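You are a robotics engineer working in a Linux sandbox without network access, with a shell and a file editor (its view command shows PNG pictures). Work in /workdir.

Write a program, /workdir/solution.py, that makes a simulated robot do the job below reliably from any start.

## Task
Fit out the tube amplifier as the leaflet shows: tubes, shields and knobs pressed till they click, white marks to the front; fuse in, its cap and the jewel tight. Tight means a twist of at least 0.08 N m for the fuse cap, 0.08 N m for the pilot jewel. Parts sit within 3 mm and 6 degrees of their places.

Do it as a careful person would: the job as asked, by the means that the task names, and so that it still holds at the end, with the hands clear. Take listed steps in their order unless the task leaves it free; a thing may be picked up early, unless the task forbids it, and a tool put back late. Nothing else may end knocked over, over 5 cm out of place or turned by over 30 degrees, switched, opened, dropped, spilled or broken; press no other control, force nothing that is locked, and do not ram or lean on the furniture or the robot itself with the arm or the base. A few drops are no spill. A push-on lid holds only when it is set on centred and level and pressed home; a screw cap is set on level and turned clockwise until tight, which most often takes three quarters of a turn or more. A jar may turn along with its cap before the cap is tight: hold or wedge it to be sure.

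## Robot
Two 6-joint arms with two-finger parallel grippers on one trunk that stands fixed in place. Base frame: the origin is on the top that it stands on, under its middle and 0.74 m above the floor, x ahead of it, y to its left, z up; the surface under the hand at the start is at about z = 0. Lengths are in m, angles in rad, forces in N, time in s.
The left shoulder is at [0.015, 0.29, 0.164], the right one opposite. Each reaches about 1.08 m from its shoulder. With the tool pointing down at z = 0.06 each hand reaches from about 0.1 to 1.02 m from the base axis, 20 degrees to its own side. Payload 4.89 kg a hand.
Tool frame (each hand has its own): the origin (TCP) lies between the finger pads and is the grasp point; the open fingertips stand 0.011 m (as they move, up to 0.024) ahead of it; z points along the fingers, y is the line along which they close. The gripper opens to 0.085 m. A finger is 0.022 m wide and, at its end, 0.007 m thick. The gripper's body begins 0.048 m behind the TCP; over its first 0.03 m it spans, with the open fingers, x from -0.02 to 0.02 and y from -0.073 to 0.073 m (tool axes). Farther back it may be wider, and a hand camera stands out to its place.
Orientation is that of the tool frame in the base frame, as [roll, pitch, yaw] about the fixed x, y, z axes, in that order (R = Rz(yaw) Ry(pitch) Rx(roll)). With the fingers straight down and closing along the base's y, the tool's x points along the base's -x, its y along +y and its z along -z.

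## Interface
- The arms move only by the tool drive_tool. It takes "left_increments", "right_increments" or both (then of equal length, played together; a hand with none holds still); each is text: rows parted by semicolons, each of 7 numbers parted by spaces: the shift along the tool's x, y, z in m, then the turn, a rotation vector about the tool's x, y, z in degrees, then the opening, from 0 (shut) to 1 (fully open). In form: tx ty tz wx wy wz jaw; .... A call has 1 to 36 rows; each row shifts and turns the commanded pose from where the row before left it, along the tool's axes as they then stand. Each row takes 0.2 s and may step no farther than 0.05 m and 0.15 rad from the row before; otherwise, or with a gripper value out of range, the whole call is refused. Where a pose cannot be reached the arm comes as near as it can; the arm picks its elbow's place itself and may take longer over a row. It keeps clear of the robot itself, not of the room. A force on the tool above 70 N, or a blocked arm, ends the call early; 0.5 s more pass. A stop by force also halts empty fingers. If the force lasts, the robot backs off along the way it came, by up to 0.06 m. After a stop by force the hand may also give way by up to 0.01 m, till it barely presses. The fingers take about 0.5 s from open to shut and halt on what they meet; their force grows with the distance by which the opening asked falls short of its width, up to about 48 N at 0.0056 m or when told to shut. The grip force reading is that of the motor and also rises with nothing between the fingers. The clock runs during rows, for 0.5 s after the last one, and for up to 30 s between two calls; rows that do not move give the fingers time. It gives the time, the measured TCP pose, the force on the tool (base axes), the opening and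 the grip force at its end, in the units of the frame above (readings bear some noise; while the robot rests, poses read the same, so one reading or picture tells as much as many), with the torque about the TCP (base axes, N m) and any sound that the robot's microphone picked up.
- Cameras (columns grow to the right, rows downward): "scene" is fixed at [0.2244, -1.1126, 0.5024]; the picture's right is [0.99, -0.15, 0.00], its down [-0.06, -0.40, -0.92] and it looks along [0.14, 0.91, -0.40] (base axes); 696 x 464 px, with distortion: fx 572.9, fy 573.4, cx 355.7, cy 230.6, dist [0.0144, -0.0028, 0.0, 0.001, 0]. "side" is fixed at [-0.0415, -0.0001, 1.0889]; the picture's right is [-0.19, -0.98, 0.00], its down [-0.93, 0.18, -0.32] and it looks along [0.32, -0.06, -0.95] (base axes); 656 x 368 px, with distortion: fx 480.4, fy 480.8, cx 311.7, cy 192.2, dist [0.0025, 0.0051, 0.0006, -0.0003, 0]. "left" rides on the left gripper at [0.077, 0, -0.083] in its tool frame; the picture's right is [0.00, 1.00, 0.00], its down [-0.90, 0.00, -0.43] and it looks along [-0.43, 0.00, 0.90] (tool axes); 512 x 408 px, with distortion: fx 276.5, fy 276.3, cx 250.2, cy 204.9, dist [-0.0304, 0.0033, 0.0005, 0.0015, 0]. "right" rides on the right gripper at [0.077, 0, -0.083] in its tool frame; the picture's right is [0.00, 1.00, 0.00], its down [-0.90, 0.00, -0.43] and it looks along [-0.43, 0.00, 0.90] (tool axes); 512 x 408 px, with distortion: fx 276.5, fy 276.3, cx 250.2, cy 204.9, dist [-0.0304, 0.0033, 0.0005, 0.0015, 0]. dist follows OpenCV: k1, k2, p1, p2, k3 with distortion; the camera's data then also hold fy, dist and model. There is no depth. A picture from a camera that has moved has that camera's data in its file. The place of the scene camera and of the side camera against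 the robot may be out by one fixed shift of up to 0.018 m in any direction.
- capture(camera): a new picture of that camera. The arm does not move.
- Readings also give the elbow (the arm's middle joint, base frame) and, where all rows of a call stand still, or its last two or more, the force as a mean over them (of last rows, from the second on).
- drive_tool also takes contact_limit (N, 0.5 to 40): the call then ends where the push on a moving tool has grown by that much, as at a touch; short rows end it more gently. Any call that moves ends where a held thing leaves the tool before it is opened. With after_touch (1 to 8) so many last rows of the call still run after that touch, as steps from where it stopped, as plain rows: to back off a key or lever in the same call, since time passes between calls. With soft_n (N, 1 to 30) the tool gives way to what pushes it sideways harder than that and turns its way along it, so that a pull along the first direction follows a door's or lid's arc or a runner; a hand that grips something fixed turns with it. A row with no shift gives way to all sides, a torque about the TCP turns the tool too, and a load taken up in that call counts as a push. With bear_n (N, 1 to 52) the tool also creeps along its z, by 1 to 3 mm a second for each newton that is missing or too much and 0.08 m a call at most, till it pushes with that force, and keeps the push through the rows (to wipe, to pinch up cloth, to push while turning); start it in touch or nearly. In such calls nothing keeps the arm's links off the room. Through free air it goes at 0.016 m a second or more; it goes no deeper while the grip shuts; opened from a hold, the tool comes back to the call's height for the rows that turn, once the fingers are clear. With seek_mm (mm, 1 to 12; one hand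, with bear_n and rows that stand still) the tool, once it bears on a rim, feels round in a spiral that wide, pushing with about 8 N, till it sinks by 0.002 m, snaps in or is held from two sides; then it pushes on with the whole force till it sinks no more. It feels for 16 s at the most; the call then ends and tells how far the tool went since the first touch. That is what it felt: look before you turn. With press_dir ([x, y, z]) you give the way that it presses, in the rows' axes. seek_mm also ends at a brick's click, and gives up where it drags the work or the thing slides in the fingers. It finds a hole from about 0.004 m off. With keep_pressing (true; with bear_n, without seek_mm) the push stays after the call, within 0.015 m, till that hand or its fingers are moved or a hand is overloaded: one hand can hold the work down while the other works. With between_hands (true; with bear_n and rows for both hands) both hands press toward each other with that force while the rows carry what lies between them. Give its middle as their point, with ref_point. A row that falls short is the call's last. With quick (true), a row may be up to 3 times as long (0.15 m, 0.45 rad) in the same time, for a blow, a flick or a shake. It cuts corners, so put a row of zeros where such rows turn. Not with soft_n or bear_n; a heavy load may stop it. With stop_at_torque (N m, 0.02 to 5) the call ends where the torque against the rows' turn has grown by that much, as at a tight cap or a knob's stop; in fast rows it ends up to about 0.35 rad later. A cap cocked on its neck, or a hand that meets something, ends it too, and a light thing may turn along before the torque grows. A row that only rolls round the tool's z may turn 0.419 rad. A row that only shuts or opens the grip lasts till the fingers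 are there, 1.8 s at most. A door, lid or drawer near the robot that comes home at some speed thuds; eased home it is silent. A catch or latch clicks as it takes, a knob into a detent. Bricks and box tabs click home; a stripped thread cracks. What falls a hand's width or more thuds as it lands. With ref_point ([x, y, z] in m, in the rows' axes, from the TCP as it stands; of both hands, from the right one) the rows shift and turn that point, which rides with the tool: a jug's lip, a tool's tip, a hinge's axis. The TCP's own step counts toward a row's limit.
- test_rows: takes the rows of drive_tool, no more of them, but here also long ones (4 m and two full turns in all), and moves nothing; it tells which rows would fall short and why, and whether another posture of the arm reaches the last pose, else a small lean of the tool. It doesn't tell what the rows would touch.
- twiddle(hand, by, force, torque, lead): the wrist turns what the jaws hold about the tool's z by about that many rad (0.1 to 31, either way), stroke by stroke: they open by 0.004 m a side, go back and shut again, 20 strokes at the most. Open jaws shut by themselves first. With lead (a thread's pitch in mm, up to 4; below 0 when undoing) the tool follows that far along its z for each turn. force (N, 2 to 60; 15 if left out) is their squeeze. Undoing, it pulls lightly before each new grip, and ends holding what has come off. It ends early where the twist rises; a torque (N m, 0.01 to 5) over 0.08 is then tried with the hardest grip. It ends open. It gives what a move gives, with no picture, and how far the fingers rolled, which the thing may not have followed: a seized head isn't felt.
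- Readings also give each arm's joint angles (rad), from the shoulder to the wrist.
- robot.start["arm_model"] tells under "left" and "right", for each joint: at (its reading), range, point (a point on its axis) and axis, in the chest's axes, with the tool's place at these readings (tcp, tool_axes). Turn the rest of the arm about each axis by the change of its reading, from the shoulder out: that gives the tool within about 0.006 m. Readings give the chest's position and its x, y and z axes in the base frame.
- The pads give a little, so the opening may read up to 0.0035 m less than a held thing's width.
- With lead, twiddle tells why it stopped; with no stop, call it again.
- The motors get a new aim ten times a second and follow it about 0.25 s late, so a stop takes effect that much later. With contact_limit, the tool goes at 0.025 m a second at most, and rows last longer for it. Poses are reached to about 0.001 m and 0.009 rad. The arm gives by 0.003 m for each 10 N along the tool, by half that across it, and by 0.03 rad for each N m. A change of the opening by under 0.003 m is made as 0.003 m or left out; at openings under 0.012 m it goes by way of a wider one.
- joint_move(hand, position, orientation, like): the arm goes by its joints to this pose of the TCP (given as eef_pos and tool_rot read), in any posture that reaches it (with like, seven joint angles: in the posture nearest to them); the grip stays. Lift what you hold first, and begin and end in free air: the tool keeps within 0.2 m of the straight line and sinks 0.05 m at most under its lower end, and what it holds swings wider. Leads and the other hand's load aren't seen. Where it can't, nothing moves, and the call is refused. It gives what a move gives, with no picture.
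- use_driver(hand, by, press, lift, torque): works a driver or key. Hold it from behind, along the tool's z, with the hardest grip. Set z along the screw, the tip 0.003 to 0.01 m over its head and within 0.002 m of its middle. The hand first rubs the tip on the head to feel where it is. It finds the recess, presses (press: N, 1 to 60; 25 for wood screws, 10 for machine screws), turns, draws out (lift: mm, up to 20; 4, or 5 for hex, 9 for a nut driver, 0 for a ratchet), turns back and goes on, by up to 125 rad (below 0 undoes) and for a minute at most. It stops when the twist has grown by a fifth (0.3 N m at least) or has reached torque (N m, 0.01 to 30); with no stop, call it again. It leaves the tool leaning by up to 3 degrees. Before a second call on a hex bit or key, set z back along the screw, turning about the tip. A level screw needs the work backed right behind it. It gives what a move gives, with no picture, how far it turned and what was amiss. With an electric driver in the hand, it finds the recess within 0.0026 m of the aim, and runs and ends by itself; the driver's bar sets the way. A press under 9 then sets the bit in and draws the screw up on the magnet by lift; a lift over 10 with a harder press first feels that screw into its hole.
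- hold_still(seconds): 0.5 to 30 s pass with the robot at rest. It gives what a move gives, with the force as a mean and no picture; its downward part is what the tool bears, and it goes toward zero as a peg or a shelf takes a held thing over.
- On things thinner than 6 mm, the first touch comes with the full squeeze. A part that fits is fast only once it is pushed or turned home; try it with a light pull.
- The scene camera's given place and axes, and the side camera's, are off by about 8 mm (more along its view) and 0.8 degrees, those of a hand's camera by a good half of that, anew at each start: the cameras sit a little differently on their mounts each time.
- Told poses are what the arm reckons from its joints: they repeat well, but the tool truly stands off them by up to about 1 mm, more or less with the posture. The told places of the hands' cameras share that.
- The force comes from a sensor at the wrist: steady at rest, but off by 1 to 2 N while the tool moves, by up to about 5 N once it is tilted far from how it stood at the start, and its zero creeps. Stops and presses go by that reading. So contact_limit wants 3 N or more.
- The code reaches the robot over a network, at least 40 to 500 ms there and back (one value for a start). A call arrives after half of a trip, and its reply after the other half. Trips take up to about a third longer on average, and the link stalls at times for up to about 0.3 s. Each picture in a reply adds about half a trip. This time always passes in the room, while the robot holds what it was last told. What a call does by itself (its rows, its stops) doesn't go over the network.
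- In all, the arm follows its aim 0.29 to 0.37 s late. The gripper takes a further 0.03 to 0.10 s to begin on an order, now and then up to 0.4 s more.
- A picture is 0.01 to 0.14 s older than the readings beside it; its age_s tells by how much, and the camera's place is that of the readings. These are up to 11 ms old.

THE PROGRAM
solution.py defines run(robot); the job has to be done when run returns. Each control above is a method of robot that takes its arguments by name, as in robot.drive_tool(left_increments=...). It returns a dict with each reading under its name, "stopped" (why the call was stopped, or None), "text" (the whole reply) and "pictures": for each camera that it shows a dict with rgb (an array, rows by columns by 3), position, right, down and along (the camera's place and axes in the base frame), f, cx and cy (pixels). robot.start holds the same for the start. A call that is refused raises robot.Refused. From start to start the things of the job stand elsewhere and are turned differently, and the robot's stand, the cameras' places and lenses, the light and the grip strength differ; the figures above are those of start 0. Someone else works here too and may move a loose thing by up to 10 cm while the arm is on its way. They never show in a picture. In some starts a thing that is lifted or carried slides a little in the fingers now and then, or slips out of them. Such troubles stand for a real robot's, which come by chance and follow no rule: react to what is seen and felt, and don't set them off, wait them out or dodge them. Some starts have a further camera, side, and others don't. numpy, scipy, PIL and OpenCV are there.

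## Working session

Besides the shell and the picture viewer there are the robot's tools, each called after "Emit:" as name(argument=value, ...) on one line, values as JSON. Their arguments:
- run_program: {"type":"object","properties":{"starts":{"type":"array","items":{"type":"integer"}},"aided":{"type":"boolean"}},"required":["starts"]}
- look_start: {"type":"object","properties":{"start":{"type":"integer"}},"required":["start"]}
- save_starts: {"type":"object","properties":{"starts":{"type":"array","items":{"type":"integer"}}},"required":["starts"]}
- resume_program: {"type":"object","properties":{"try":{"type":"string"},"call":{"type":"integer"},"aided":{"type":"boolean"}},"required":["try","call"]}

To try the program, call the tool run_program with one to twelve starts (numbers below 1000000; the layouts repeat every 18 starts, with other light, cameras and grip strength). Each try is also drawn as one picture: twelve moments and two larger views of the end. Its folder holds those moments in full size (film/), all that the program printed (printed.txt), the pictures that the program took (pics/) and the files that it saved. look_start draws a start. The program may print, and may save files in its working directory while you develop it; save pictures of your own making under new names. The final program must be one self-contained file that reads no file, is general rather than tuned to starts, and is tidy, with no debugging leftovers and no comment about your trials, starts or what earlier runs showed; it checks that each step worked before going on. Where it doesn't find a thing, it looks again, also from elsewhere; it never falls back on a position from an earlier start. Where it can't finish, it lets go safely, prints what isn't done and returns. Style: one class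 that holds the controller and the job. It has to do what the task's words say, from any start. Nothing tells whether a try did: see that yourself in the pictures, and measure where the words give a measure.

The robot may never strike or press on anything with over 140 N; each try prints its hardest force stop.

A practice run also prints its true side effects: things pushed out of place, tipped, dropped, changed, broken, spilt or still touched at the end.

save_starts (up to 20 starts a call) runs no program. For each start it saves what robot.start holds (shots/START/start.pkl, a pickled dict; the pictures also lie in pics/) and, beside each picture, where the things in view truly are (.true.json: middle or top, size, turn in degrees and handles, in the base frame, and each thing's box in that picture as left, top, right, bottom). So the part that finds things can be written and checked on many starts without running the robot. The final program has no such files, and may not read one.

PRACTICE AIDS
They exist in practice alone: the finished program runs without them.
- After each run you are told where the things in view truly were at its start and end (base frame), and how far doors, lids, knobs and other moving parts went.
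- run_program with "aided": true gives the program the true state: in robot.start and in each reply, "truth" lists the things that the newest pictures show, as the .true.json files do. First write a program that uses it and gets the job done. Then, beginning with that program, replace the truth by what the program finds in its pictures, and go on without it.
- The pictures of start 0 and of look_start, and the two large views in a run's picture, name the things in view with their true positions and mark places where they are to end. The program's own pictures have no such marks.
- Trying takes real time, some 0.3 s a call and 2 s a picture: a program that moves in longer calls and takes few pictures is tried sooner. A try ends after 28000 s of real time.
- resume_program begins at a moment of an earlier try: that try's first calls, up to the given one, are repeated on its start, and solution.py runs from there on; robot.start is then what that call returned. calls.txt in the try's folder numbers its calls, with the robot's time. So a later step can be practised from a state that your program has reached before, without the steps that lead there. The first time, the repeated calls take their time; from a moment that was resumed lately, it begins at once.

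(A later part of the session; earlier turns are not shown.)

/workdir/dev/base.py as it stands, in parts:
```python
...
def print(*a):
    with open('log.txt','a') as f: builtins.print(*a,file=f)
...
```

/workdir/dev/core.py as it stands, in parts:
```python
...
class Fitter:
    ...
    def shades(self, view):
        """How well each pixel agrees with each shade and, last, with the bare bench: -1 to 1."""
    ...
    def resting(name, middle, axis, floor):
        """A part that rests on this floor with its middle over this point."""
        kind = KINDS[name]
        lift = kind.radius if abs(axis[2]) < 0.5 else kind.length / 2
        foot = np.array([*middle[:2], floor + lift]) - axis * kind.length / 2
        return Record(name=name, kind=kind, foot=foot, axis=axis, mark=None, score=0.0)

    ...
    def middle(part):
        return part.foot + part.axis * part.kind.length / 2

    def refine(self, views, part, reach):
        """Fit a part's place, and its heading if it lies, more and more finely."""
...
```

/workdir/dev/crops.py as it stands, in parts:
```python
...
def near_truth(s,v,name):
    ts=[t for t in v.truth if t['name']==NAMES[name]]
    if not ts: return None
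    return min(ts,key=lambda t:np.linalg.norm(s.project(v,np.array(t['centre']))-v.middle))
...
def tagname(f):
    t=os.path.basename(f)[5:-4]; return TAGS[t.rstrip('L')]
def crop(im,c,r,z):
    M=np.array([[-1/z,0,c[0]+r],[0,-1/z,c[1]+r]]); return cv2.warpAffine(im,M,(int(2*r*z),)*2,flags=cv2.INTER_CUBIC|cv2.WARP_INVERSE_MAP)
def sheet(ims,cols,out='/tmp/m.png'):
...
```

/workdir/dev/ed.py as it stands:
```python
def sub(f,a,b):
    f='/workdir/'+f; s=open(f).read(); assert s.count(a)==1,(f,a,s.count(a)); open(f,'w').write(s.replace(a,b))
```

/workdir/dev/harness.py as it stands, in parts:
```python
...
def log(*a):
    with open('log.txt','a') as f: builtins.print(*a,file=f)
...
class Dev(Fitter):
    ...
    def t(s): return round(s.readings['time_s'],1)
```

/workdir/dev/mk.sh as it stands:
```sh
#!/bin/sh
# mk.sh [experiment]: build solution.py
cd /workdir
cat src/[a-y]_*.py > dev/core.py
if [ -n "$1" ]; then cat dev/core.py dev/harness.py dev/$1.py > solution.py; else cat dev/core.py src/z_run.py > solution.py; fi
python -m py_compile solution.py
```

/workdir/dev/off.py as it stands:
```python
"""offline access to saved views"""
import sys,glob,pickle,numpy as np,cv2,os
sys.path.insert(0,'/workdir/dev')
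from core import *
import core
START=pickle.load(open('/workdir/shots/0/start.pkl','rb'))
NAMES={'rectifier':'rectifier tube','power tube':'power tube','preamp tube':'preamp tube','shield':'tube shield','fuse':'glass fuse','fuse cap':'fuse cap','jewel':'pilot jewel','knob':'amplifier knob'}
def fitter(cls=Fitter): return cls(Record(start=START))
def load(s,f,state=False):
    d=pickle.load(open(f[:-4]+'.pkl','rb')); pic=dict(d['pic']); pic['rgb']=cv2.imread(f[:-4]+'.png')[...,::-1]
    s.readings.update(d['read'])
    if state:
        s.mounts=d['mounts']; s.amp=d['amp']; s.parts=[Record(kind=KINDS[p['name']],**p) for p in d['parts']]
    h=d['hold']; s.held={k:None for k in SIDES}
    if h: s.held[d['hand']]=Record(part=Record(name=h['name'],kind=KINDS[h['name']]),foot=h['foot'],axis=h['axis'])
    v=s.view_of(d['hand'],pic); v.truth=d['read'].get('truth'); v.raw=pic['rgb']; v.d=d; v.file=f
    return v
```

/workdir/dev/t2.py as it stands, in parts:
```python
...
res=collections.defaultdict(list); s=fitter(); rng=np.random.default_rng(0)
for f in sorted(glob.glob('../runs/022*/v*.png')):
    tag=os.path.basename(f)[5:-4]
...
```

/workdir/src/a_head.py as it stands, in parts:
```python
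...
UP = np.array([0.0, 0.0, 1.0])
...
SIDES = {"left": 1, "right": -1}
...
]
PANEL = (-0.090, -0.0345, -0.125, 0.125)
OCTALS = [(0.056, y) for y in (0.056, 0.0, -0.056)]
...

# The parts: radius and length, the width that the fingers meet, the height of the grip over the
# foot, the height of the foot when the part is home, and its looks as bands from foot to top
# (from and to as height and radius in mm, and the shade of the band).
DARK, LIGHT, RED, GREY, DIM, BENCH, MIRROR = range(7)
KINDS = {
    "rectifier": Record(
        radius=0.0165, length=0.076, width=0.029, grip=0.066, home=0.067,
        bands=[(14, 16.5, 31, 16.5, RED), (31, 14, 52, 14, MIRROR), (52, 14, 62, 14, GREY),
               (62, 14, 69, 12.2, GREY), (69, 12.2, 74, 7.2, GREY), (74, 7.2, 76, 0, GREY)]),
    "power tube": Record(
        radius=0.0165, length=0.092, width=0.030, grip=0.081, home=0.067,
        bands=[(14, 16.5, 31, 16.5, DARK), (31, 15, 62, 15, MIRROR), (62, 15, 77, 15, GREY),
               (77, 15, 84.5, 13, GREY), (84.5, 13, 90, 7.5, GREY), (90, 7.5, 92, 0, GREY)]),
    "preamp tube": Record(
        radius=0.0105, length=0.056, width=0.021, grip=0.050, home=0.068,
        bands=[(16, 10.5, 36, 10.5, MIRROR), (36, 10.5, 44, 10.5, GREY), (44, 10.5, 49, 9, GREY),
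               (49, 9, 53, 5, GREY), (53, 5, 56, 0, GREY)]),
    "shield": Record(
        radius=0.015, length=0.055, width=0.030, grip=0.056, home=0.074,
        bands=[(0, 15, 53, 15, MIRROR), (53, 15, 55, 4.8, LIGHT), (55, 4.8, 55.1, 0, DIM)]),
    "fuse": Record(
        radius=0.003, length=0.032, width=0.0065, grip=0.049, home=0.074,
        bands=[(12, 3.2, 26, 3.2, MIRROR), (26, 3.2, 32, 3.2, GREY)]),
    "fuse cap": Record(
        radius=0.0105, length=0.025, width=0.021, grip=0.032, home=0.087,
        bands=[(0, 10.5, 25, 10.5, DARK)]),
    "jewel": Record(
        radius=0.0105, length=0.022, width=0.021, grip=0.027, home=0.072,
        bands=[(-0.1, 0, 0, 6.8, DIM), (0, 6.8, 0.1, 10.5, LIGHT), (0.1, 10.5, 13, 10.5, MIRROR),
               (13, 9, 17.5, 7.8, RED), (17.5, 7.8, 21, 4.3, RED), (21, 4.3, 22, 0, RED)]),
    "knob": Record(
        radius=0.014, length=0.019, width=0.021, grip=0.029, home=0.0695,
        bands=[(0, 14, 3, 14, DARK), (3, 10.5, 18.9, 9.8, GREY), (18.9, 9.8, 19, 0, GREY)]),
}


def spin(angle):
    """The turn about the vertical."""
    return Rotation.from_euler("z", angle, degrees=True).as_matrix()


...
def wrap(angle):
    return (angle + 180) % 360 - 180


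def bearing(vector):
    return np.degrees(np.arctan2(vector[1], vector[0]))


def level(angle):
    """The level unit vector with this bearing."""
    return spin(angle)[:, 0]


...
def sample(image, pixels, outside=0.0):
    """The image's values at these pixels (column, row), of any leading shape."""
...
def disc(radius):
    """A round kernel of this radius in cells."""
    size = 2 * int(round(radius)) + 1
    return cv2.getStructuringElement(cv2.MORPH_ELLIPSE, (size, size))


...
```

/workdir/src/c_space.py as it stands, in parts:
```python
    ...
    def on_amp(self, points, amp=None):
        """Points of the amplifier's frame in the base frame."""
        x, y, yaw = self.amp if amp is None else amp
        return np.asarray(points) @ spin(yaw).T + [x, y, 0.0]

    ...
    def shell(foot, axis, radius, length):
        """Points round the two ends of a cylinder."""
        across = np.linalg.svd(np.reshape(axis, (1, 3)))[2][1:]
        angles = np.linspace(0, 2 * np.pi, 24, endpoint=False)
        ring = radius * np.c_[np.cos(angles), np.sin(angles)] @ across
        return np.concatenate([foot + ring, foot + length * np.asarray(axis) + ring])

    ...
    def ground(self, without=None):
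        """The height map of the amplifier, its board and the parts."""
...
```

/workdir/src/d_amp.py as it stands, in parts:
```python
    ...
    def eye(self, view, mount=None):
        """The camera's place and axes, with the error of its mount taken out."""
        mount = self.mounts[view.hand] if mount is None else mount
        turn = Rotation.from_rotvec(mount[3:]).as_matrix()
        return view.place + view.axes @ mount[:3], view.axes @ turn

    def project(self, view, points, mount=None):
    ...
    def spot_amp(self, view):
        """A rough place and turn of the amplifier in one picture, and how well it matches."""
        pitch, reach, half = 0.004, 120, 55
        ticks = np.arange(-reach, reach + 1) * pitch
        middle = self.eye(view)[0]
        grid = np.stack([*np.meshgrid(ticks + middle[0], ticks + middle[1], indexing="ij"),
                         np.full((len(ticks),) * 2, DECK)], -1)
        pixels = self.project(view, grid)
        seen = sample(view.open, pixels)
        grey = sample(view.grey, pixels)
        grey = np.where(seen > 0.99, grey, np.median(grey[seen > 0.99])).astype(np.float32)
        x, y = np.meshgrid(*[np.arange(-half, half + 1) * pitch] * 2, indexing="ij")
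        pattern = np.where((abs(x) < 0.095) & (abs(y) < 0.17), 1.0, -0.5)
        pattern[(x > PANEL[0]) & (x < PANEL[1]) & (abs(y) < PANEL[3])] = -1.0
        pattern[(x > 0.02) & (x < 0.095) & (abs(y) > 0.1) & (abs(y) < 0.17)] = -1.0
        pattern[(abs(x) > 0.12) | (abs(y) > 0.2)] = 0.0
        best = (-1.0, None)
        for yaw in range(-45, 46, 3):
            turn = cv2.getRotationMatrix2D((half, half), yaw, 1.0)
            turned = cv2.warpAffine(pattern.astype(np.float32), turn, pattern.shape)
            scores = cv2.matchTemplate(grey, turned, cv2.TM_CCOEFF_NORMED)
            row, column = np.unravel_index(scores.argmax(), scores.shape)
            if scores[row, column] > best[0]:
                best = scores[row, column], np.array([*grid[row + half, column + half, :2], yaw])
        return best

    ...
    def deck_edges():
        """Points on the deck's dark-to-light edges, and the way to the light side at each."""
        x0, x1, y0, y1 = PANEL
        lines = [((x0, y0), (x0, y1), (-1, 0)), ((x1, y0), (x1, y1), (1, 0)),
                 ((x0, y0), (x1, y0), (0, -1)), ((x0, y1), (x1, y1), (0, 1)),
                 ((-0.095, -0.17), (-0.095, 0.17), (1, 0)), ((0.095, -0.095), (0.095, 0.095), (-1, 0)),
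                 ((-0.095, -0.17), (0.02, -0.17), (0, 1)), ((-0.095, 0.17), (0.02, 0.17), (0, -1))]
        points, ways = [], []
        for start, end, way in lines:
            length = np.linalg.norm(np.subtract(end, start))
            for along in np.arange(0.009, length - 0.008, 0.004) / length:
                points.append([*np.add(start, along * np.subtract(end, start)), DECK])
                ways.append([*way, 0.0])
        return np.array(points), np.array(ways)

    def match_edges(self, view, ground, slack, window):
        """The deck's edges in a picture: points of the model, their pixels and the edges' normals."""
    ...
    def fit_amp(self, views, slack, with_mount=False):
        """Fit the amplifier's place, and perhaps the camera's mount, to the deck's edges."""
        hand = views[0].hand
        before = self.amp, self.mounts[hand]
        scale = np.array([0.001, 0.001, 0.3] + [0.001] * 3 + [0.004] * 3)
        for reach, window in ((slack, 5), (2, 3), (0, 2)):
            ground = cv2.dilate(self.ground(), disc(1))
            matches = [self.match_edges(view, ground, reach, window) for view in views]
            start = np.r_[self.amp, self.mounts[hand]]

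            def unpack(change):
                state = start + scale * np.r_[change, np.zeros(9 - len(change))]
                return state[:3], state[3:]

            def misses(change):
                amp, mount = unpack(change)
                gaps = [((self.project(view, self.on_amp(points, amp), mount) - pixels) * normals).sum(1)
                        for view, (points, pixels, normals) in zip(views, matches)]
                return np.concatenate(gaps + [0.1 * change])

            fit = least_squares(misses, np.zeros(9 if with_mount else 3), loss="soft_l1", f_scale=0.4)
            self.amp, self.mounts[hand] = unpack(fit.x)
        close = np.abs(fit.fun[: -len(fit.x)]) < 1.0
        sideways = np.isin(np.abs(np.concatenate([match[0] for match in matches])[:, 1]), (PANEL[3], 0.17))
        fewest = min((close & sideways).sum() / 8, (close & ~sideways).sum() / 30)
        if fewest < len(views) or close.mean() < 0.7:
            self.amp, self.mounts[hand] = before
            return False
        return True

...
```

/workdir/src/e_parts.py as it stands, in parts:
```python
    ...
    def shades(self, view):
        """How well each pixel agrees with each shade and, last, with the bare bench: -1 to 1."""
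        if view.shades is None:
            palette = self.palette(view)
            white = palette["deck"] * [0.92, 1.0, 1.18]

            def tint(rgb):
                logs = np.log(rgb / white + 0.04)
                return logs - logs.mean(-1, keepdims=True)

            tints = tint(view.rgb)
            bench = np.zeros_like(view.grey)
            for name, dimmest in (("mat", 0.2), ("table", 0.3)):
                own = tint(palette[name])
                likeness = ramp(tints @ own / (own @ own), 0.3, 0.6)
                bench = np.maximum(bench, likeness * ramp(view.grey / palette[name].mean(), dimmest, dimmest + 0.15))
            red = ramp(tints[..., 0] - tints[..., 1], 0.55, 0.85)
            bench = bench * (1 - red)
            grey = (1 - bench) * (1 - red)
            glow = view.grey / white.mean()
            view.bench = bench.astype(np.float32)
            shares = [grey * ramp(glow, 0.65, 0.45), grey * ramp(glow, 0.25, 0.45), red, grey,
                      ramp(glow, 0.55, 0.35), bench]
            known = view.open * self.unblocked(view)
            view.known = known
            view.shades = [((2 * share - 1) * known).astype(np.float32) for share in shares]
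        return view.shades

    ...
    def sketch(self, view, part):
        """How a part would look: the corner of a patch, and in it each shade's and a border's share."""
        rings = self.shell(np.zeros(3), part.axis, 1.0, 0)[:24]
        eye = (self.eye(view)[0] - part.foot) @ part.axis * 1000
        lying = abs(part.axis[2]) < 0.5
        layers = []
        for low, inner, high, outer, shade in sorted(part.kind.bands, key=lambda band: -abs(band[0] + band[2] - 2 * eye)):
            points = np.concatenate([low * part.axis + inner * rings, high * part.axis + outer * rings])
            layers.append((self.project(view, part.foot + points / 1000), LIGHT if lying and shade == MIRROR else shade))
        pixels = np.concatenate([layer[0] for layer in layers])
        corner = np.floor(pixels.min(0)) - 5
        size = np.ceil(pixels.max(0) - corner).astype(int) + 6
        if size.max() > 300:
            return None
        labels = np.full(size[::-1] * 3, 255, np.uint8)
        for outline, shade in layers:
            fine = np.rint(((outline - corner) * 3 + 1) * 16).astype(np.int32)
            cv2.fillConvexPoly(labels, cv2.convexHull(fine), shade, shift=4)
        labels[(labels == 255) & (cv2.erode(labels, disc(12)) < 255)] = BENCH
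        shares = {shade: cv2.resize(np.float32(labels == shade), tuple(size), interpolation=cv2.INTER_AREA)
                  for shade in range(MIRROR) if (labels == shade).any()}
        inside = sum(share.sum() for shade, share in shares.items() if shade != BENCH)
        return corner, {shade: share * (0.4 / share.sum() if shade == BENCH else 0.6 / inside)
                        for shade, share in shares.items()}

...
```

View /tmp/m.png

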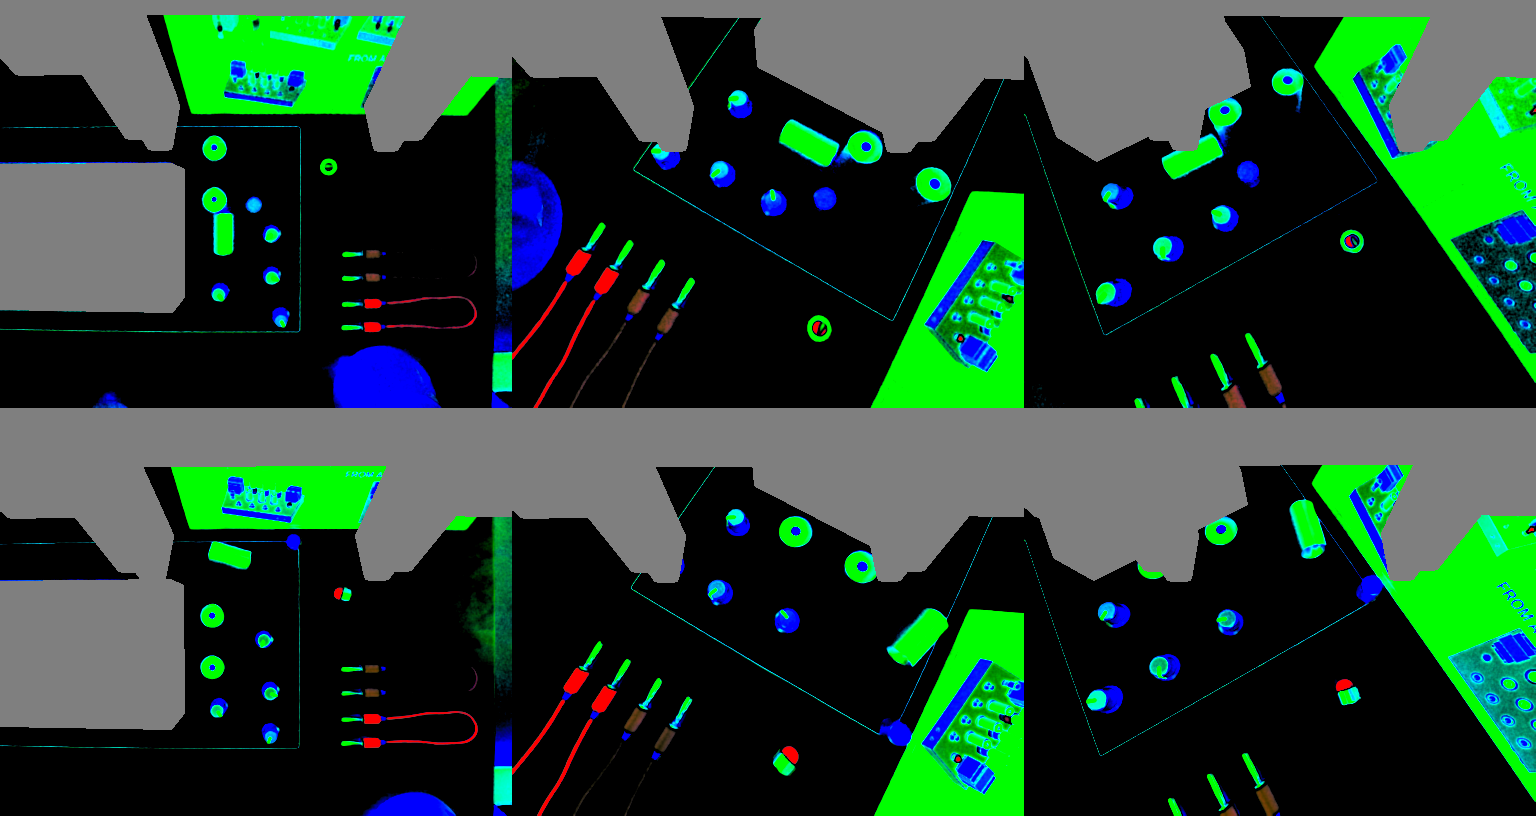

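```bash
cd /workdir/dev; rm -f /tmp/m.png; sed -i 's/(int(2\*r\*z),)/(round(2*r*z),)/' crops.py; python ov.py 51/rectifier 49/powertube 49/preamptube 45/fuse 39/shield 51/023_shieldL 44/024_jewelL 44/025_jewelL 45/jewel 49/jewel 36/fusecap 51/knob
```

```text
(no output)
```

View /tmp/m.png

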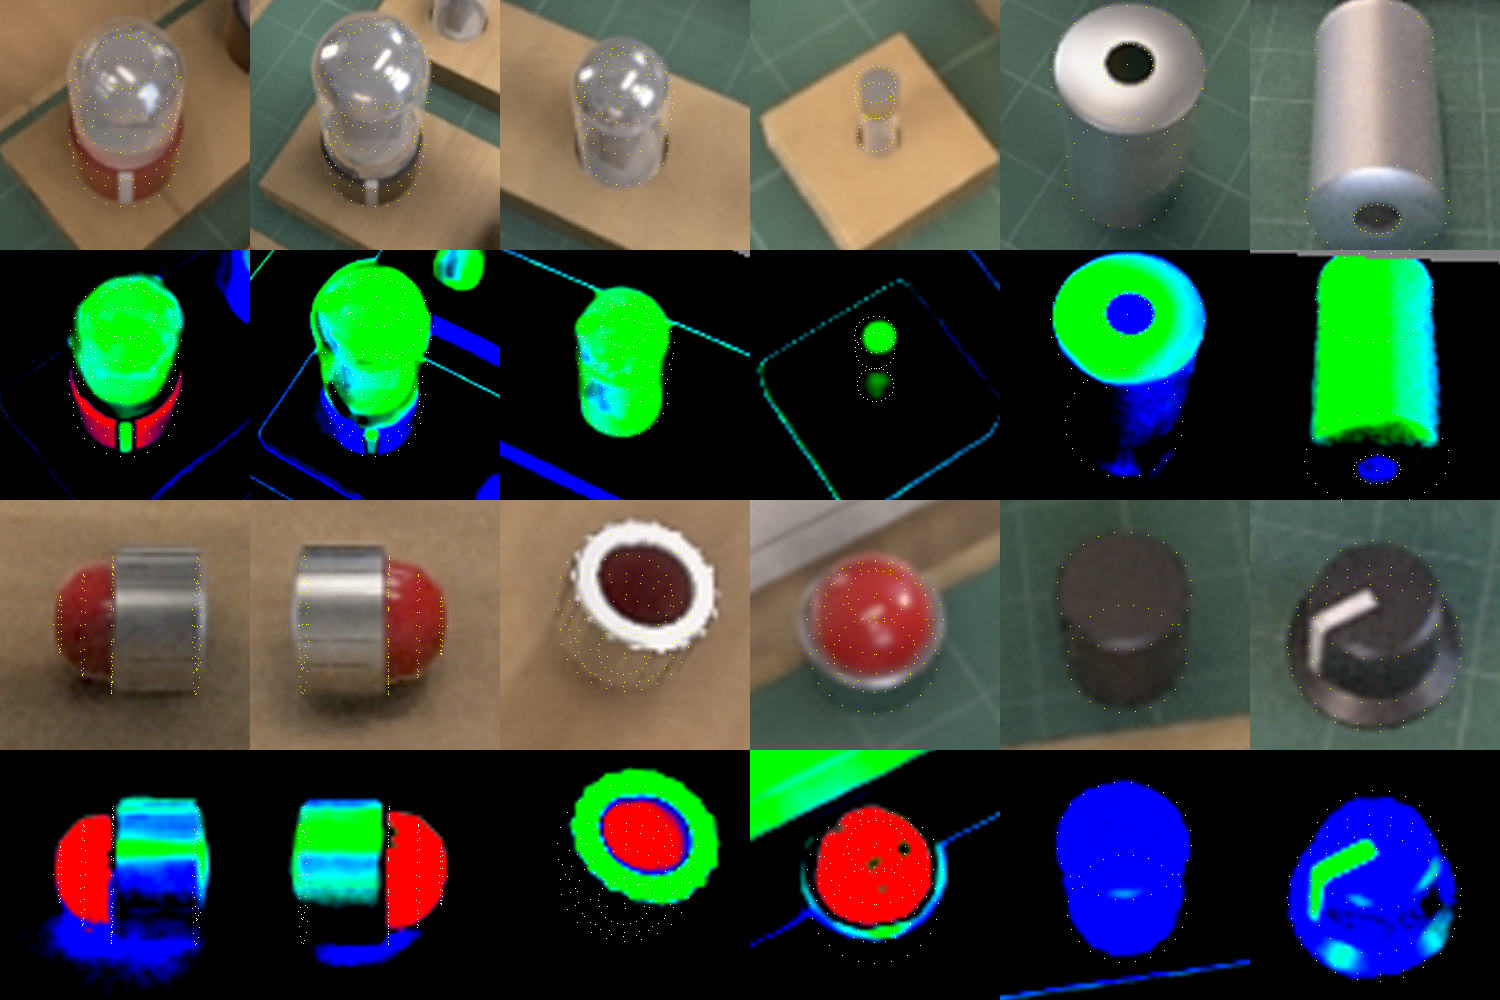

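```bash
cd /workdir/dev; cat > t3.py <<'E'
from off import *
# joint fit of the deck's edge dims
D=[]
for run in sorted(glob.glob('../runs/022*')):
    for hand in SIDES:
        s=fitter(); fs=sorted(glob.glob(run+'/v*.png')); vs=[v for v in (load(s,f) for f in fs if 'cal' in f) if v.hand==hand]
        if not vs: continue
        d=[pickle.load(open(f[:-4]+'.pkl','rb')) for f in fs if 'survey' in f]; d=[x for x in d if x['hand']==hand][0]
        s.mounts=d['mounts']; s.amp=d['amp']; g=cv2.dilate(s.ground(),disc(1))
        D.append((s,vs,[s.match_edges(v,g,0,2) for v in vs],np.r_[s.amp,s.mounts[hand]]))
def adj(P,q):
    P=P.copy(); O=P.copy()
    for k,(ax,val) in enumerate(((0,PANEL[0]),(0,PANEL[1]),(0,-.095),(0,.095))): P[np.isclose(O[:,ax],val,atol=1e-7)&~np.isin(abs(O[:,1]),(.125,.17)),0]+=q[k]
    for k,val in((4,.125),(5,.17)): m=np.isclose(abs(O[:,1]),val,atol=1e-7); P[m,1]+=np.sign(O[m,1])*q[k]
    P[:,2]+=q[6]; return P
def res(x,i,q):
    s,vs,ms,_=D[i]; return np.concatenate([((s.project(v,s.on_amp(adj(P,q),x[:3]),x[3:])-px)*n).sum(1) for v,(P,px,n) in zip(vs,ms)])
sc=np.array([.001,.001,.3,.001,.001,.001,.004,.004,.004]); Q=[]
for i in range(len(D)):
    def f(z):
        q=z[9:]*.001; return np.r_[res(D[i][3]+z[:9]*sc,i,q),10*(z[11]+z[12]),.02*z]
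    r0=res(D[i][3],i,np.zeros(7)); r=least_squares(f,np.zeros(16),loss='soft_l1',f_scale=.4); Q.append(r.x); print(np.round(r.x[9:],2),np.round(r.x[:6],2),round(np.median(abs(r0)),2),round(np.median(abs(r.fun)),2))
print(np.mean(Q,0).round(2),np.std(Q,0).round(2))
E
python t3.py | tail -8
```

```text
[-0.71  0.57 -0.11  0.11  1.57  0.48 -1.02] [-0.43 -0.1   0.12  0.14 -1.4  -0.14] 0.38 0.17
[-0.21  0.57  0.23 -0.24  0.66 -0.42 -0.59] [-0.38  0.05  0.06 -0.13 -1.12  0.68] 0.3 0.17
[ 0.16  0.67  0.55 -0.55  0.23 -1.06 -0.56] [-0.4  -0.07  0.1   0.05 -1.14  1.43] 0.34 0.17
[-0.35  0.54  0.08 -0.08  1.01 -0.03  0.04] [-0.33 -0.1   0.03  0.2  -0.3  -0.41] 0.3 0.19
[ 0.05  0.7   0.58 -0.58  0.39 -0.78 -0.3 ] [-0.45 -0.15  0.17  0.25 -0.77  0.99] 0.34 0.18
[-0.41 -0.04  0.08  0.05 -0.71  0.7  -0.29 -0.05 -0.11 -0.06  0.67  0.41
 -0.42  0.49 -0.72 -0.23] [0.06 0.09 0.11 0.14 0.47 0.7  0.31 0.14 0.15 0.24 0.09 0.27 0.27 0.42
 0.52 0.41]
```

```bash
cd /workdir/dev; python - <<'E'
from ed import sub
sub('src/a_head.py','PANEL = (-0.090, -0.0345, -0.125, 0.125)','PANEL = (-0.0901, -0.0338, 0.1255)  # the dark panel: x from, x to, half its length\nDECK_RIM = (0.0946, 0.1693)  # half the width and length of the light deck')
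sub('src/d_amp.py','(abs(y) < PANEL[3])','(abs(y) < PANEL[2])')
sub('src/d_amp.py','''        x0, x1, y0, y1 = PANEL
        lines = [((x0, y0), (x0, y1), (-1, 0)), ((x1, y0), (x1, y1), (1, 0)),
                 ((x0, y0), (x1, y0), (0, -1)), ((x0, y1), (x1, y1), (0, 1)),
                 ((-0.095, -0.17), (-0.095, 0.17), (1, 0)), ((0.095, -0.095), (0.095, 0.095), (-1, 0)),
                 ((-0.095, -0.17), (0.02, -0.17), (0, 1)), ((-0.095, 0.17), (0.02, 0.17), (0, -1))]
''','''        (x0, x1, y1), (x, y) = PANEL, DECK_RIM
        lines = [((x0, -y1), (x0, y1), (-1, 0)), ((x1, -y1), (x1, y1), (1, 0)),
                 ((x0, -y1), (x1, -y1), (0, -1)), ((x0, y1), (x1, y1), (0, 1)),
                 ((-x, -y), (-x, y), (1, 0)), ((x, -0.095), (x, 0.095), (-1, 0)),
                 ((-x, -y), (0.02, -y), (0, 1)), ((-x, y), (0.02, y), (0, -1))]
''')
sub('src/d_amp.py','(PANEL[3], 0.17))','(PANEL[2], DECK_RIM[1]))')
sub('src/a_head.py','''[(14, 16.5, 31, 16.5, RED), (31, 14, 52, 14, MIRROR), (52, 14, 62, 14, GREY),
               (62, 14, 69, 12.2, GREY), (69, 12.2, 74, 7.2, GREY), (74, 7.2, 76, 0, GREY)]''','''[(14, 16.5, 30, 16.5, RED), (30, 14.5, 63, 14.5, GREY), (63, 14.5, 70, 12.5, GREY),
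               (70, 12.5, 76, 6, GREY)]''')
sub('src/a_head.py','''[(14, 16.5, 31, 16.5, DARK), (31, 15, 62, 15, MIRROR), (62, 15, 77, 15, GREY),
               (77, 15, 84.5, 13, GREY), (84.5, 13, 90, 7.5, GREY), (90, 7.5, 92, 0, GREY)]''','''[(14, 16.5, 30, 16.5, DARK), (30, 15, 79, 15, GREY), (79, 15, 86, 13, GREY),
               (86, 13, 92, 6.5, GREY)]''')
sub('src/a_head.py','''[(16, 10.5, 36, 10.5, MIRROR), (36, 10.5, 44, 10.5, GREY), (44, 10.5, 49, 9, GREY),
               (49, 9, 53, 5, GREY), (53, 5, 56, 0, GREY)]''','''[(14, 10.5, 46, 10.5, GREY), (46, 10.5, 51, 9, GREY), (51, 9, 55, 4.5, GREY)]''')
sub('src/a_head.py','[(12, 3.2, 26, 3.2, MIRROR), (26, 3.2, 32, 3.2, GREY)]','[(12, 3.2, 31.9, 3.2, MIRROR), (31.9, 3.2, 32, 0, GREY)]')
sub('src/a_head.py','(53, 15, 55, 4.8, LIGHT), (55, 4.8, 55.1, 0, DIM)','(53, 15, 54, 15, MIRROR), (54, 15, 56, 4.8, LIGHT),\n               (56, 4.8, 56.1, 0, DIM)')
sub('src/a_head.py','(0, 15, 53, 15, MIRROR), (53, 15, 54, 15, MIRROR),','(0, 15, 54, 15, MIRROR),')
sub('src/e_parts.py','("table", 0.3)','("table", 0.15)')
sub('src/e_parts.py','''            layers.append((self.project(view, part.foot + points / 1000), LIGHT if lying and shade == MIRROR else shade))''','''            if lying:
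                shade = {MIRROR: GREY, LIGHT: MIRROR, DIM: MIRROR}.get(shade, shade)
            layers.append((self.project(view, part.foot + points / 1000), shade))''')
E
sh mk.sh; cat > recal.py <<'E'
from off import *
for run in sorted(glob.glob('../runs/022*')):
    fs=sorted(glob.glob(run+'/v*.png')); out=[]
    for hand in SIDES:
        s=fitter(); vs=[v for v in (load(s,f) for f in fs if 'cal' in f) if v.hand==hand]
        if not vs: continue
        ds={f:pickle.load(open(f[:-4]+'.pkl','rb')) for f in fs if 'cal' not in f and 'find' not in f}; ds={f:d for f,d in ds.items() if d['hand']==hand}; d=list(ds.values())[0]
        s.mounts=dict(d['mounts']); s.amp=d['amp']; ok=s.fit_amp(vs,3,True)
        o=[t for f in fs[:1] for t in load(s,f).truth if t['name']=='rectifier tube']
        out.append((ok,((s.amp[:2]-o[0]['centre'][:2]-[.05,-.305])*1000).round(1).tolist() if o else None))
        for f,d in ds.items(): d['mounts']=dict(s.mounts); d['amp']=s.amp; pickle.dump(d,open(f[:-4]+'.pkl','wb'))
    print(out,end=' ')
E
python recal.py; echo; python t2.py
```

```text
[(True, [-0.6, 0.6])] [(True, [1.0, -0.6]), (True, [-0.6, 0.4])] [(True, [1.0, -0.1])] [(True, [-1.6, 1.0]), (True, [-0.5, 0.5])] [(True, [0.7, 1.1]), (True, [-0.4, -0.2])] [(True, [-0.8, -1.4]), (True, [0.1, -0.1])] [(True, [1.3, 0.2]), (True, [-0.3, -0.2])] [(True, [-1.8, 0.8]), (True, [-0.9, -0.6])] [(True, [0.6, 1.0]), (True, [-0.9, 0.7])] [(True, [1.0, 0.9]), (True, [-0.6, 0.4])] 
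shield      n 13 score 0.87 min 0.73  away 0.06+-0.50 side 0.19+-0.47 head 0.0+-0.0 t48/v025
shieldL     n 24 score 0.80 min 0.00  away 1.21+-3.25 side -0.31+-3.07 head 0.1+-1.3 t49/v023
fusecap     n  6 score 0.74 min 0.62  away 0.52+-0.40 side 0.17+-0.53 head 0.0+-0.0 t48/v027
jewel       n  5 score 0.81 min 0.75  away 0.33+-0.70 side -0.11+-0.37 head 0.0+-0.0 t37/v027
knob        n 40 score 0.86 min 0.73  away 0.21+-0.52 side 0.22+-0.50 head 0.0+-0.0 t48/v032
fuse        n  8 score 0.78 min 0.56  away -0.44+-1.09 side -0.43+-0.80 head 0.0+-0.0 t46/v009
rectifier   n  8 score 0.66 min 0.64  away 1.74+-1.01 side 0.11+-1.12 head 0.0+-0.0 t51/v010
powertube   n 16 score 0.69 min 0.60  away 1.44+-1.10 side 0.67+-1.12 head 0.0+-0.0 t44/v012
preamptube  n 13 score 0.73 min 0.51  away 1.31+-1.02 side 0.37+-1.08 head 0.0+-0.0 t45/v014
fusecapL    n 11 score 0.76 min 0.55  away 0.22+-0.80 side 0.14+-0.74 head 1.4+-4.1 t39/v013
jewelv      n  2 score 0.85 min 0.85  away 1.51+-0.38 side -2.13+-0.37 head 0.0+-0.0 t45/v027
jewelL      n  9 score 0.70 min 0.44  away 0.65+-1.29 side -0.07+-0.64 head 0.2+-6.8 t51/v030
```

```bash
cd /workdir/dev; cat > t4.py <<'E'
from crops import *
data={}
for run in sorted(glob.glob('../runs/022*')):
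    s=fitter()
    for f in sorted(glob.glob(run+'/v*.png')):
        tag=os.path.basename(f)[5:-4]
        if tag not in('survey','rectifier','powertube','preamptube'): continue
        v=load(s,f,True); s.shades(v)
        if tag!='survey': data.setdefault(tagname(f),[]).append((dict(s.mounts),v,near_truth(s,v,tagname(f))))
def ev(name,bands):
    KINDS[name].bands=bands; r=[]
    for m,v,t in data[name]:
        s.mounts=m; c=np.array(t['centre']); p=s.refine([v],s.resting(name,c,UP,.012 if 'pre' in name else .0145),.004); e=(s.middle(p)-c)*1000; u=level(bearing(c-s.eye(v)[0])); r.append((p.score,e@u))
    r=np.array(r); return '%.2f %.1f+-%.1f'%(r[:,0].mean(),r[:,1].mean(),r[:,1].std())
def dome(z0,top,r): return [(z0,r,top-r,r,GREY),(top-r,r,top-.5*r,.87*r,GREY),(top-.5*r,.87*r,top-.1*r,.44*r,GREY)]
for name,L,base in(('rectifier',76,RED),('power tube',92,DARK),('preamp tube',56,None)):
    for r in((13,14,15) if base is not None else(9.5,10.5)):
        for b in ((base,MIRROR) if base is not None else (14,18)):
            print(name,r,b,[ev(name,([(14,16.5,30,16.5,b)]+dome(30,L+dz,r)) if base is not None else dome(b,L+dz,r)) for dz in(0,3,6)])
E
python t4.py
```

```text
rectifier 13 2 ['0.65 1.5+-0.9', '0.65 1.2+-0.9', '0.63 0.6+-1.0']
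rectifier 13 6 ['0.75 1.6+-1.0', '0.74 0.7+-1.0', '0.72 -0.5+-0.9']
rectifier 14 2 ['0.67 1.6+-0.9', '0.65 1.2+-1.1', '0.62 0.9+-1.0']
rectifier 14 6 ['0.74 1.2+-1.0', '0.71 0.3+-0.8', '0.68 -1.5+-1.1']
rectifier 15 2 ['0.65 1.5+-1.0', '0.61 1.2+-1.0', '0.57 1.2+-1.0']
rectifier 15 6 ['0.69 0.7+-0.9', '0.66 -0.7+-0.9', '0.62 -3.0+-0.8']
power tube 13 0 ['0.60 4.1+-1.0', '0.61 1.2+-1.1', '0.61 -0.4+-1.1']
power tube 13 6 ['0.69 3.4+-1.8', '0.71 0.8+-1.0', '0.72 -1.1+-1.1']
power tube 14 0 ['0.63 2.7+-1.0', '0.65 0.7+-1.1', '0.64 -1.1+-1.0']
power tube 14 6 ['0.71 2.1+-1.0', '0.74 0.2+-0.9', '0.75 -1.6+-1.1']
power tube 15 0 ['0.67 2.0+-1.0', '0.67 0.2+-1.0', '0.64 -1.5+-1.0']
power tube 15 6 ['0.74 1.5+-1.0', '0.75 0.1+-1.0', '0.72 -2.0+-1.1']
preamp tube 9.5 14 ['0.69 2.8+-2.0', '0.73 0.2+-1.2', '0.73 -0.9+-1.1']
preamp tube 9.5 18 ['0.69 2.7+-2.2', '0.70 0.7+-1.8', '0.74 -1.6+-1.1']
preamp tube 10.5 14 ['0.71 1.4+-1.1', '0.71 0.3+-1.2', '0.66 -0.4+-1.1']
preamp tube 10.5 18 ['0.69 2.2+-1.9', '0.71 -0.4+-1.1', '0.69 -1.4+-1.1']
```

```bash
cd /workdir/dev; python - <<'E'
exec(open('t4.py').read().split('for name,L,base in')[0])
for name,L,base,r in(('rectifier',76,RED,14),('power tube',92,DARK,15)):
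    for lo,hi,rb in((14,30,16.5),(16,30,16.5),(16,33,16.5),(18,33,16.5),(16,33,16),(14,34,16)):
        print(name,lo,hi,rb,[ev(name,[(lo,rb,hi,rb,base),(hi,r,hi+8,r,MIRROR)]+dome(hi+8,L+dz,r)) for dz in(1,3)])
E
```

```text
rectifier 14 30 16.5 ['0.71 1.5+-1.0', '0.69 1.2+-1.1']
rectifier 16 30 16.5 ['0.71 1.2+-1.0', '0.69 0.8+-1.1']
rectifier 16 33 16.5 ['0.72 0.9+-0.9', '0.70 0.7+-1.1']
rectifier 18 33 16.5 ['0.71 0.6+-1.0', '0.70 0.3+-0.8']
rectifier 16 33 16 ['0.72 0.7+-1.1', '0.71 0.2+-0.9']
rectifier 14 34 16 ['0.73 0.9+-0.9', '0.72 0.6+-1.0']
power tube 14 30 16.5 ['0.67 1.2+-1.0', '0.68 -0.1+-1.0']
power tube 16 30 16.5 ['0.67 1.1+-1.1', '0.68 -0.3+-1.0']
power tube 16 33 16.5 ['0.67 1.6+-1.2', '0.67 -0.2+-1.0']
power tube 18 33 16.5 ['0.67 1.8+-1.5', '0.67 -0.3+-1.0']
power tube 16 33 16 ['0.68 1.8+-1.4', '0.68 -0.3+-1.0']
power tube 14 34 16 ['0.68 1.7+-1.2', '0.68 -0.0+-1.0']
```

```bash
cd /workdir/dev; python - <<'E'
from ed import sub
s=open('../src/a_head.py').read()
i=s.index('# The parts:'); j=s.index('def spin')
s=s[:i]+'''# The parts: radius and length, the width that the fingers meet, the height of the grip over the
# foot and the height of the foot when the part is home. In mm, as heights and radii: its looks as
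# shaded bands from foot to top, the two ends of its white mark, and a hole that tells its ends apart.
DARK, LIGHT, RED, GREY, DIM, BENCH, MIRROR, GLINT = range(8)
KINDS = {
    "rectifier": Record(
        radius=0.0165, length=0.076, width=0.029, grip=0.066, home=0.067,
        bands=[(16, 16, 33, 16, RED), (33, 14, 41, 14, MIRROR), (41, 14, 65, 14, GREY),
               (65, 14, 72, 12.2, GREY), (72, 12.2, 77.6, 6.2, GREY)],
        mark=(18, 16.5, 28, 16.5), hole=None),
    "power tube": Record(
        radius=0.0165, length=0.092, width=0.030, grip=0.081, home=0.067,
        bands=[(16, 16, 33, 16, DARK), (33, 15, 41, 15, MIRROR), (41, 15, 80, 15, GREY),
               (80, 15, 87.5, 13, GREY), (87.5, 13, 93.5, 6.6, GREY)],
        mark=(18, 16.5, 28, 16.5), hole=None),
    "preamp tube": Record(
        radius=0.0105, length=0.056, width=0.021, grip=0.050, home=0.068,
        bands=[(14, 10, 49, 10, GREY), (49, 10, 54, 8.7, GREY), (54, 8.7, 58, 4.4, GREY)],
        mark=None, hole=None),
    "shield": Record(
        radius=0.015, length=0.055, width=0.030, grip=0.056, home=0.074,
        bands=[(0, 15, 54, 15, MIRROR), (54, 15, 56, 4.8, LIGHT), (56, 4.8, 56.1, 0, DIM)],
        mark=None, hole=(55, 4.8)),
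    "fuse": Record(
        radius=0.003, length=0.032, width=0.0065, grip=0.049, home=0.074,
        bands=[(12, 3.2, 31.9, 3.2, MIRROR), (31.9, 3.2, 32, 0, GREY)],
        mark=None, hole=None),
    "fuse cap": Record(
        radius=0.0105, length=0.025, width=0.021, grip=0.032, home=0.087,
        bands=[(0, 10.5, 25, 10.5, DARK)],
        mark=None, hole=(0, 6.5)),
    "jewel": Record(
        radius=0.0105, length=0.022, width=0.021, grip=0.027, home=0.072,
        bands=[(-0.1, 0, 0, 6.8, DIM), (0, 6.8, 0.1, 10.5, LIGHT), (0.1, 10.5, 13, 10.5, MIRROR),
               (13, 9, 17.5, 7.8, RED), (17.5, 7.8, 20.5, 5, RED), (20.5, 5, 22, 0, GLINT)],
        mark=None, hole=None),
    "knob": Record(
        radius=0.014, length=0.019, width=0.021, grip=0.029, home=0.0695,
        bands=[(0, 14, 3, 14, DARK), (3, 10.5, 19, 9.8, GREY)],
        mark=(19, 1.5, 19, 9), hole=None),
}
LYING_SHADES = {MIRROR: GREY, LIGHT: MIRROR, DIM: MIRROR, GLINT: RED}


'''+s[j:]
open('../src/a_head.py','w').write(s)
sub('src/e_parts.py','''            if lying:
                shade = {MIRROR: GREY, LIGHT: MIRROR, DIM: MIRROR}.get(shade, shade)
''','''            shade = LYING_SHADES.get(shade, shade) if lying else shade
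''')
E
cat >> ../src/e_parts.py <<'E'
    def read_mark(self, view, part):
        """The bearing of an upright part's white mark and how well it stands out in a picture."""
        low, inner, high, outer = np.array(part.kind.mark) / 1000
        angles = np.radians(np.arange(360.0))
        out = np.c_[np.cos(angles), np.sin(angles), np.zeros(360)]
        along = np.linspace(0, 1, 8)[:, None, None]
        line = part.foot + (low + along * (high - low)) * UP + (inner + along * (outer - inner)) * out
        across = np.arange(-16, 17) * 0.0002
        pixels = self.project(view, line + across[:, None, None, None] * np.cross(UP, out))
        white = sample(view.rgb.min(2), pixels).mean(1)
        core = (white[8:-14] + white[11:-11] + white[14:-8]) / 3
        flanks = np.maximum(white[1:-21], white[21:-1])
        rays = self.eye(view)[0] - line[4]
        facing = (rays * out).sum(1) / np.linalg.norm(rays, axis=1)
        seen = (sample(view.open, pixels[16]).min(0) > 0.99) & (facing > (0.25 if inner == outer else -1))
        strength = seen * (core - flanks) / (core + flanks + 20) * (1 - 0.1 * (across[11:-11, None] / 0.001) ** 2)
        best = np.unravel_index(strength.argmax(), strength.shape)
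        offsets = wrap(np.arange(360.0) - best[1])
        weights = np.maximum(strength - 0.85 * strength[best], 0).sum(0) * (abs(offsets) < 20)
        return best[1] + offsets @ weights / max(weights.sum(), 1e-9), strength[best]

    def read_hole(self, view, part):
        """How clearly the end of a part that faces the camera shows a round hole, and which end it is."""
        toward = np.sign((self.eye(view)[0] - self.middle(part)) @ part.axis)
        centre = self.middle(part) + toward * part.axis * part.kind.length / 2
        ring = self.shell(np.zeros(3), part.axis, 1.0, 0)[:24]
        radius = part.kind.hole[1] / 1000
        inner, outer = (self.project(view, centre + (radius + gap) * ring) for gap in (-0.0014, 0.0014))
        shifts = np.array(list(product(np.arange(-7, 7.1, 0.5), repeat=2)))[:, None]
        inside, outside = (np.log(sample(view.rgb, pixels + shifts) + 8) for pixels in (inner, outer))
        step = np.linalg.norm(np.median(outside - inside, axis=1), axis=1)
        return step.max(), toward

E
sh mk.sh; python t1.py | grep -v cpu | sed 's/s[\^-][^ ]* //g; s/k^[^ ]* \?//g' | paste - -; cat > t5.py <<'E'
from crops import *
import collections
res=collections.defaultdict(list); s=fitter()
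for f in sorted(glob.glob('../runs/022*/v*.png')):
    tag=os.path.basename(f)[5:-4]
    if tag not in('survey','knob','rectifier','powertube','shieldL','fusecapL','fusecap'): continue
    v=load(s,f,True); s.shades(v)
    if tag=='survey':
        if v.hand=='left':
            for t in v.truth:
                if t['name'] in('rectifier tube','power tube'):
                    p=s.refine([v],s.resting(t['name'].replace('rectifier tube','rectifier'),np.array(t['centre']),UP,.0145),.004); a,st=s.read_mark(v,p)
                    res['sv'].append('%.0f/%.2f/%d'%(wrap(a-t['yaw']+90),st,abs(wrap(t['yaw']-90-bearing(s.eye(v)[0]-p.foot)))))
        continue
    name=tagname(f); t=near_truth(s,v,name)
    if t is None: continue
    c=np.array(t['centre']); k=KINDS[name]
    ax=UP if t['tilt']<45 else level(t['yaw']) if name=='shield' else level(t['yaw']+90)
    floor=0 if c[2]<0.015 else 0.012 if name not in('rectifier','power tube') else 0.0145
    p=s.refine([v],s.resting(name,c,ax,floor),0.008)
    if k.mark: a,st=s.read_mark(v,p); res[tag].append('%.1f/%.2f'%(wrap(a-t['yaw']+90),st))
    else:
        d=s.eye(v)[0]-c; cs=abs(d@p.axis)/np.linalg.norm(d)
        if cs>.25: h,tw=s.read_hole(v,p); res[tag+str(int(tw))].append('%.2f@%.1f'%(h,cs))
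for k,r in res.items(): print(k,' '.join(r[:45]))
E
python t5.py
```

```text
   f^0.81/0.6(f-0.62) j^0.70/0.5 	   other ['j^0.73', 'j^0.73', ''s-0.49']
   WRONG(fuse cap) j-0.66/2.9 j^0.65/0.9 	   other ['j^0.75', 'j^0.71', 'f-0.47', 'f-0.47']
   WRONG(fuse cap) f^0.72/1.5(f-0.64) j^0.72/1.6 	   other ['j^0.74', 'j^0.72', ''s-0.58']
   f^0.79/1.3(f-0.60) jv0.66/2.5(	   other ['j^0.75', 'j^0.71', 'f-0.48', 's-0.48']
   f^0.73/0.6(j-0.54) j-0.71/1.1 	   other ['j^0.76', 'j^0.73', 'f-0.60', 'j-0.58']
   f^0.71/1.4(j-0.63) jv0.88/3.1 	   other ['j^0.74', 'j^0.73', 'f-0.53', 'f-0.52']
   f-0.65/0.4(j-0.62) j^0.62/0.2 	   other ['j^0.76', 'j^0.73', 'f-0.55', 'f-0.55']
   f^0.57/1.4(j-0.51) j-0.77/1.2 	   other ['j^0.73', 'j^0.72', ''s-0.39']
   WRONG(fuse cap) f^0.71/1.3(j-0.52) j^0.80/1.2 	   other ['j^0.75', 'j^0.73', ''s-0.53']
   f^0.79/1.1(f-0.60) j-0.79/0.7 	   other ['j^0.75', 'j^0.73', ''s-0.48']
shieldL-1 0.41@0.7 0.49@0.7 0.26@0.7 0.56@0.7 0.39@0.7 0.06@0.6 0.98@0.5 0.29@0.7
shieldL1 0.92@0.5 1.67@0.7 0.72@0.6 0.79@0.7 0.57@0.6 1.43@0.7 1.40@0.7 0.71@0.7
fusecap1 0.11@0.9 0.25@0.9 0.31@0.9 0.18@0.9 0.14@0.9 0.22@0.9
knob -0.5/0.49 -1.5/0.41 1.3/0.36 0.3/0.46 0.2/0.56 -1.2/0.59 0.4/0.53 -1.0/0.40 2.0/0.42 1.6/0.53 1.3/0.49 1.0/0.32 0.7/0.29 -0.8/0.49 0.5/0.45 -1.5/0.25 -0.9/0.46 0.8/0.58 -0.7/0.38 -0.4/0.33 -0.3/0.46 -1.0/0.61 0.5/0.56 0.8/0.44 2.6/0.41 1.4/0.49 -0.4/0.47 0.8/0.45 -0.4/0.57 -0.3/0.45 1.8/0.52 -1.3/0.48 -1.3/0.36 -1.7/0.46 0.5/0.42 -0.9/0.32 1.9/0.38 1.4/0.51 2.3/0.46 0.6/0.44
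sv 130/-0.00/98 -120/-0.00/83 155/0.00/45 171/0.02/172 0/0.22/2 -131/0.03/118 3/0.20/25 121/0.01/99 3/0.21/28 130/-0.00/97 -120/-0.00/82 155/0.00/41 178/0.02/170 0/0.23/4 -122/0.02/117 3/0.26/24 100/0.01/99 2/0.22/28 130/-0.00/99 80/0.00/81 155/0.00/39 -175/0.02/173 2/0.21/2 -107/0.02/118 2/0.21/25 118/0.01/99 3/0.19/28 130/-0.00/96 -120/-0.00/85 155/-0.00/47 -172/0.01/173 0/0.21/0 -113/0.01/117 2/0.21/27 105/0.00/99 3/0.21/29 130/-0.00/100 -120/-0.00/81 155/-0.00/43 -155/0.04/174 0/0.17/2 -121/0.05/119 2/0.16/26 86/0.02/99 2/0.14/28
rectifier 0.9/0.23 0.2/0.23 0.3/0.22 -0.4/0.23 0.0/0.18 -0.6/0.23 0.4/0.22 0.4/0.22
powertube 1.5/0.24 2.3/0.23 0.6/0.22 1.5/0.25 1.5/0.20 0.6/0.19 0.9/0.23 2.0/0.20 0.7/0.19 1.6/0.18 1.3/0.22 -0.3/0.26 1.6/0.19 2.4/0.23 0.7/0.21 0.6/0.20
```

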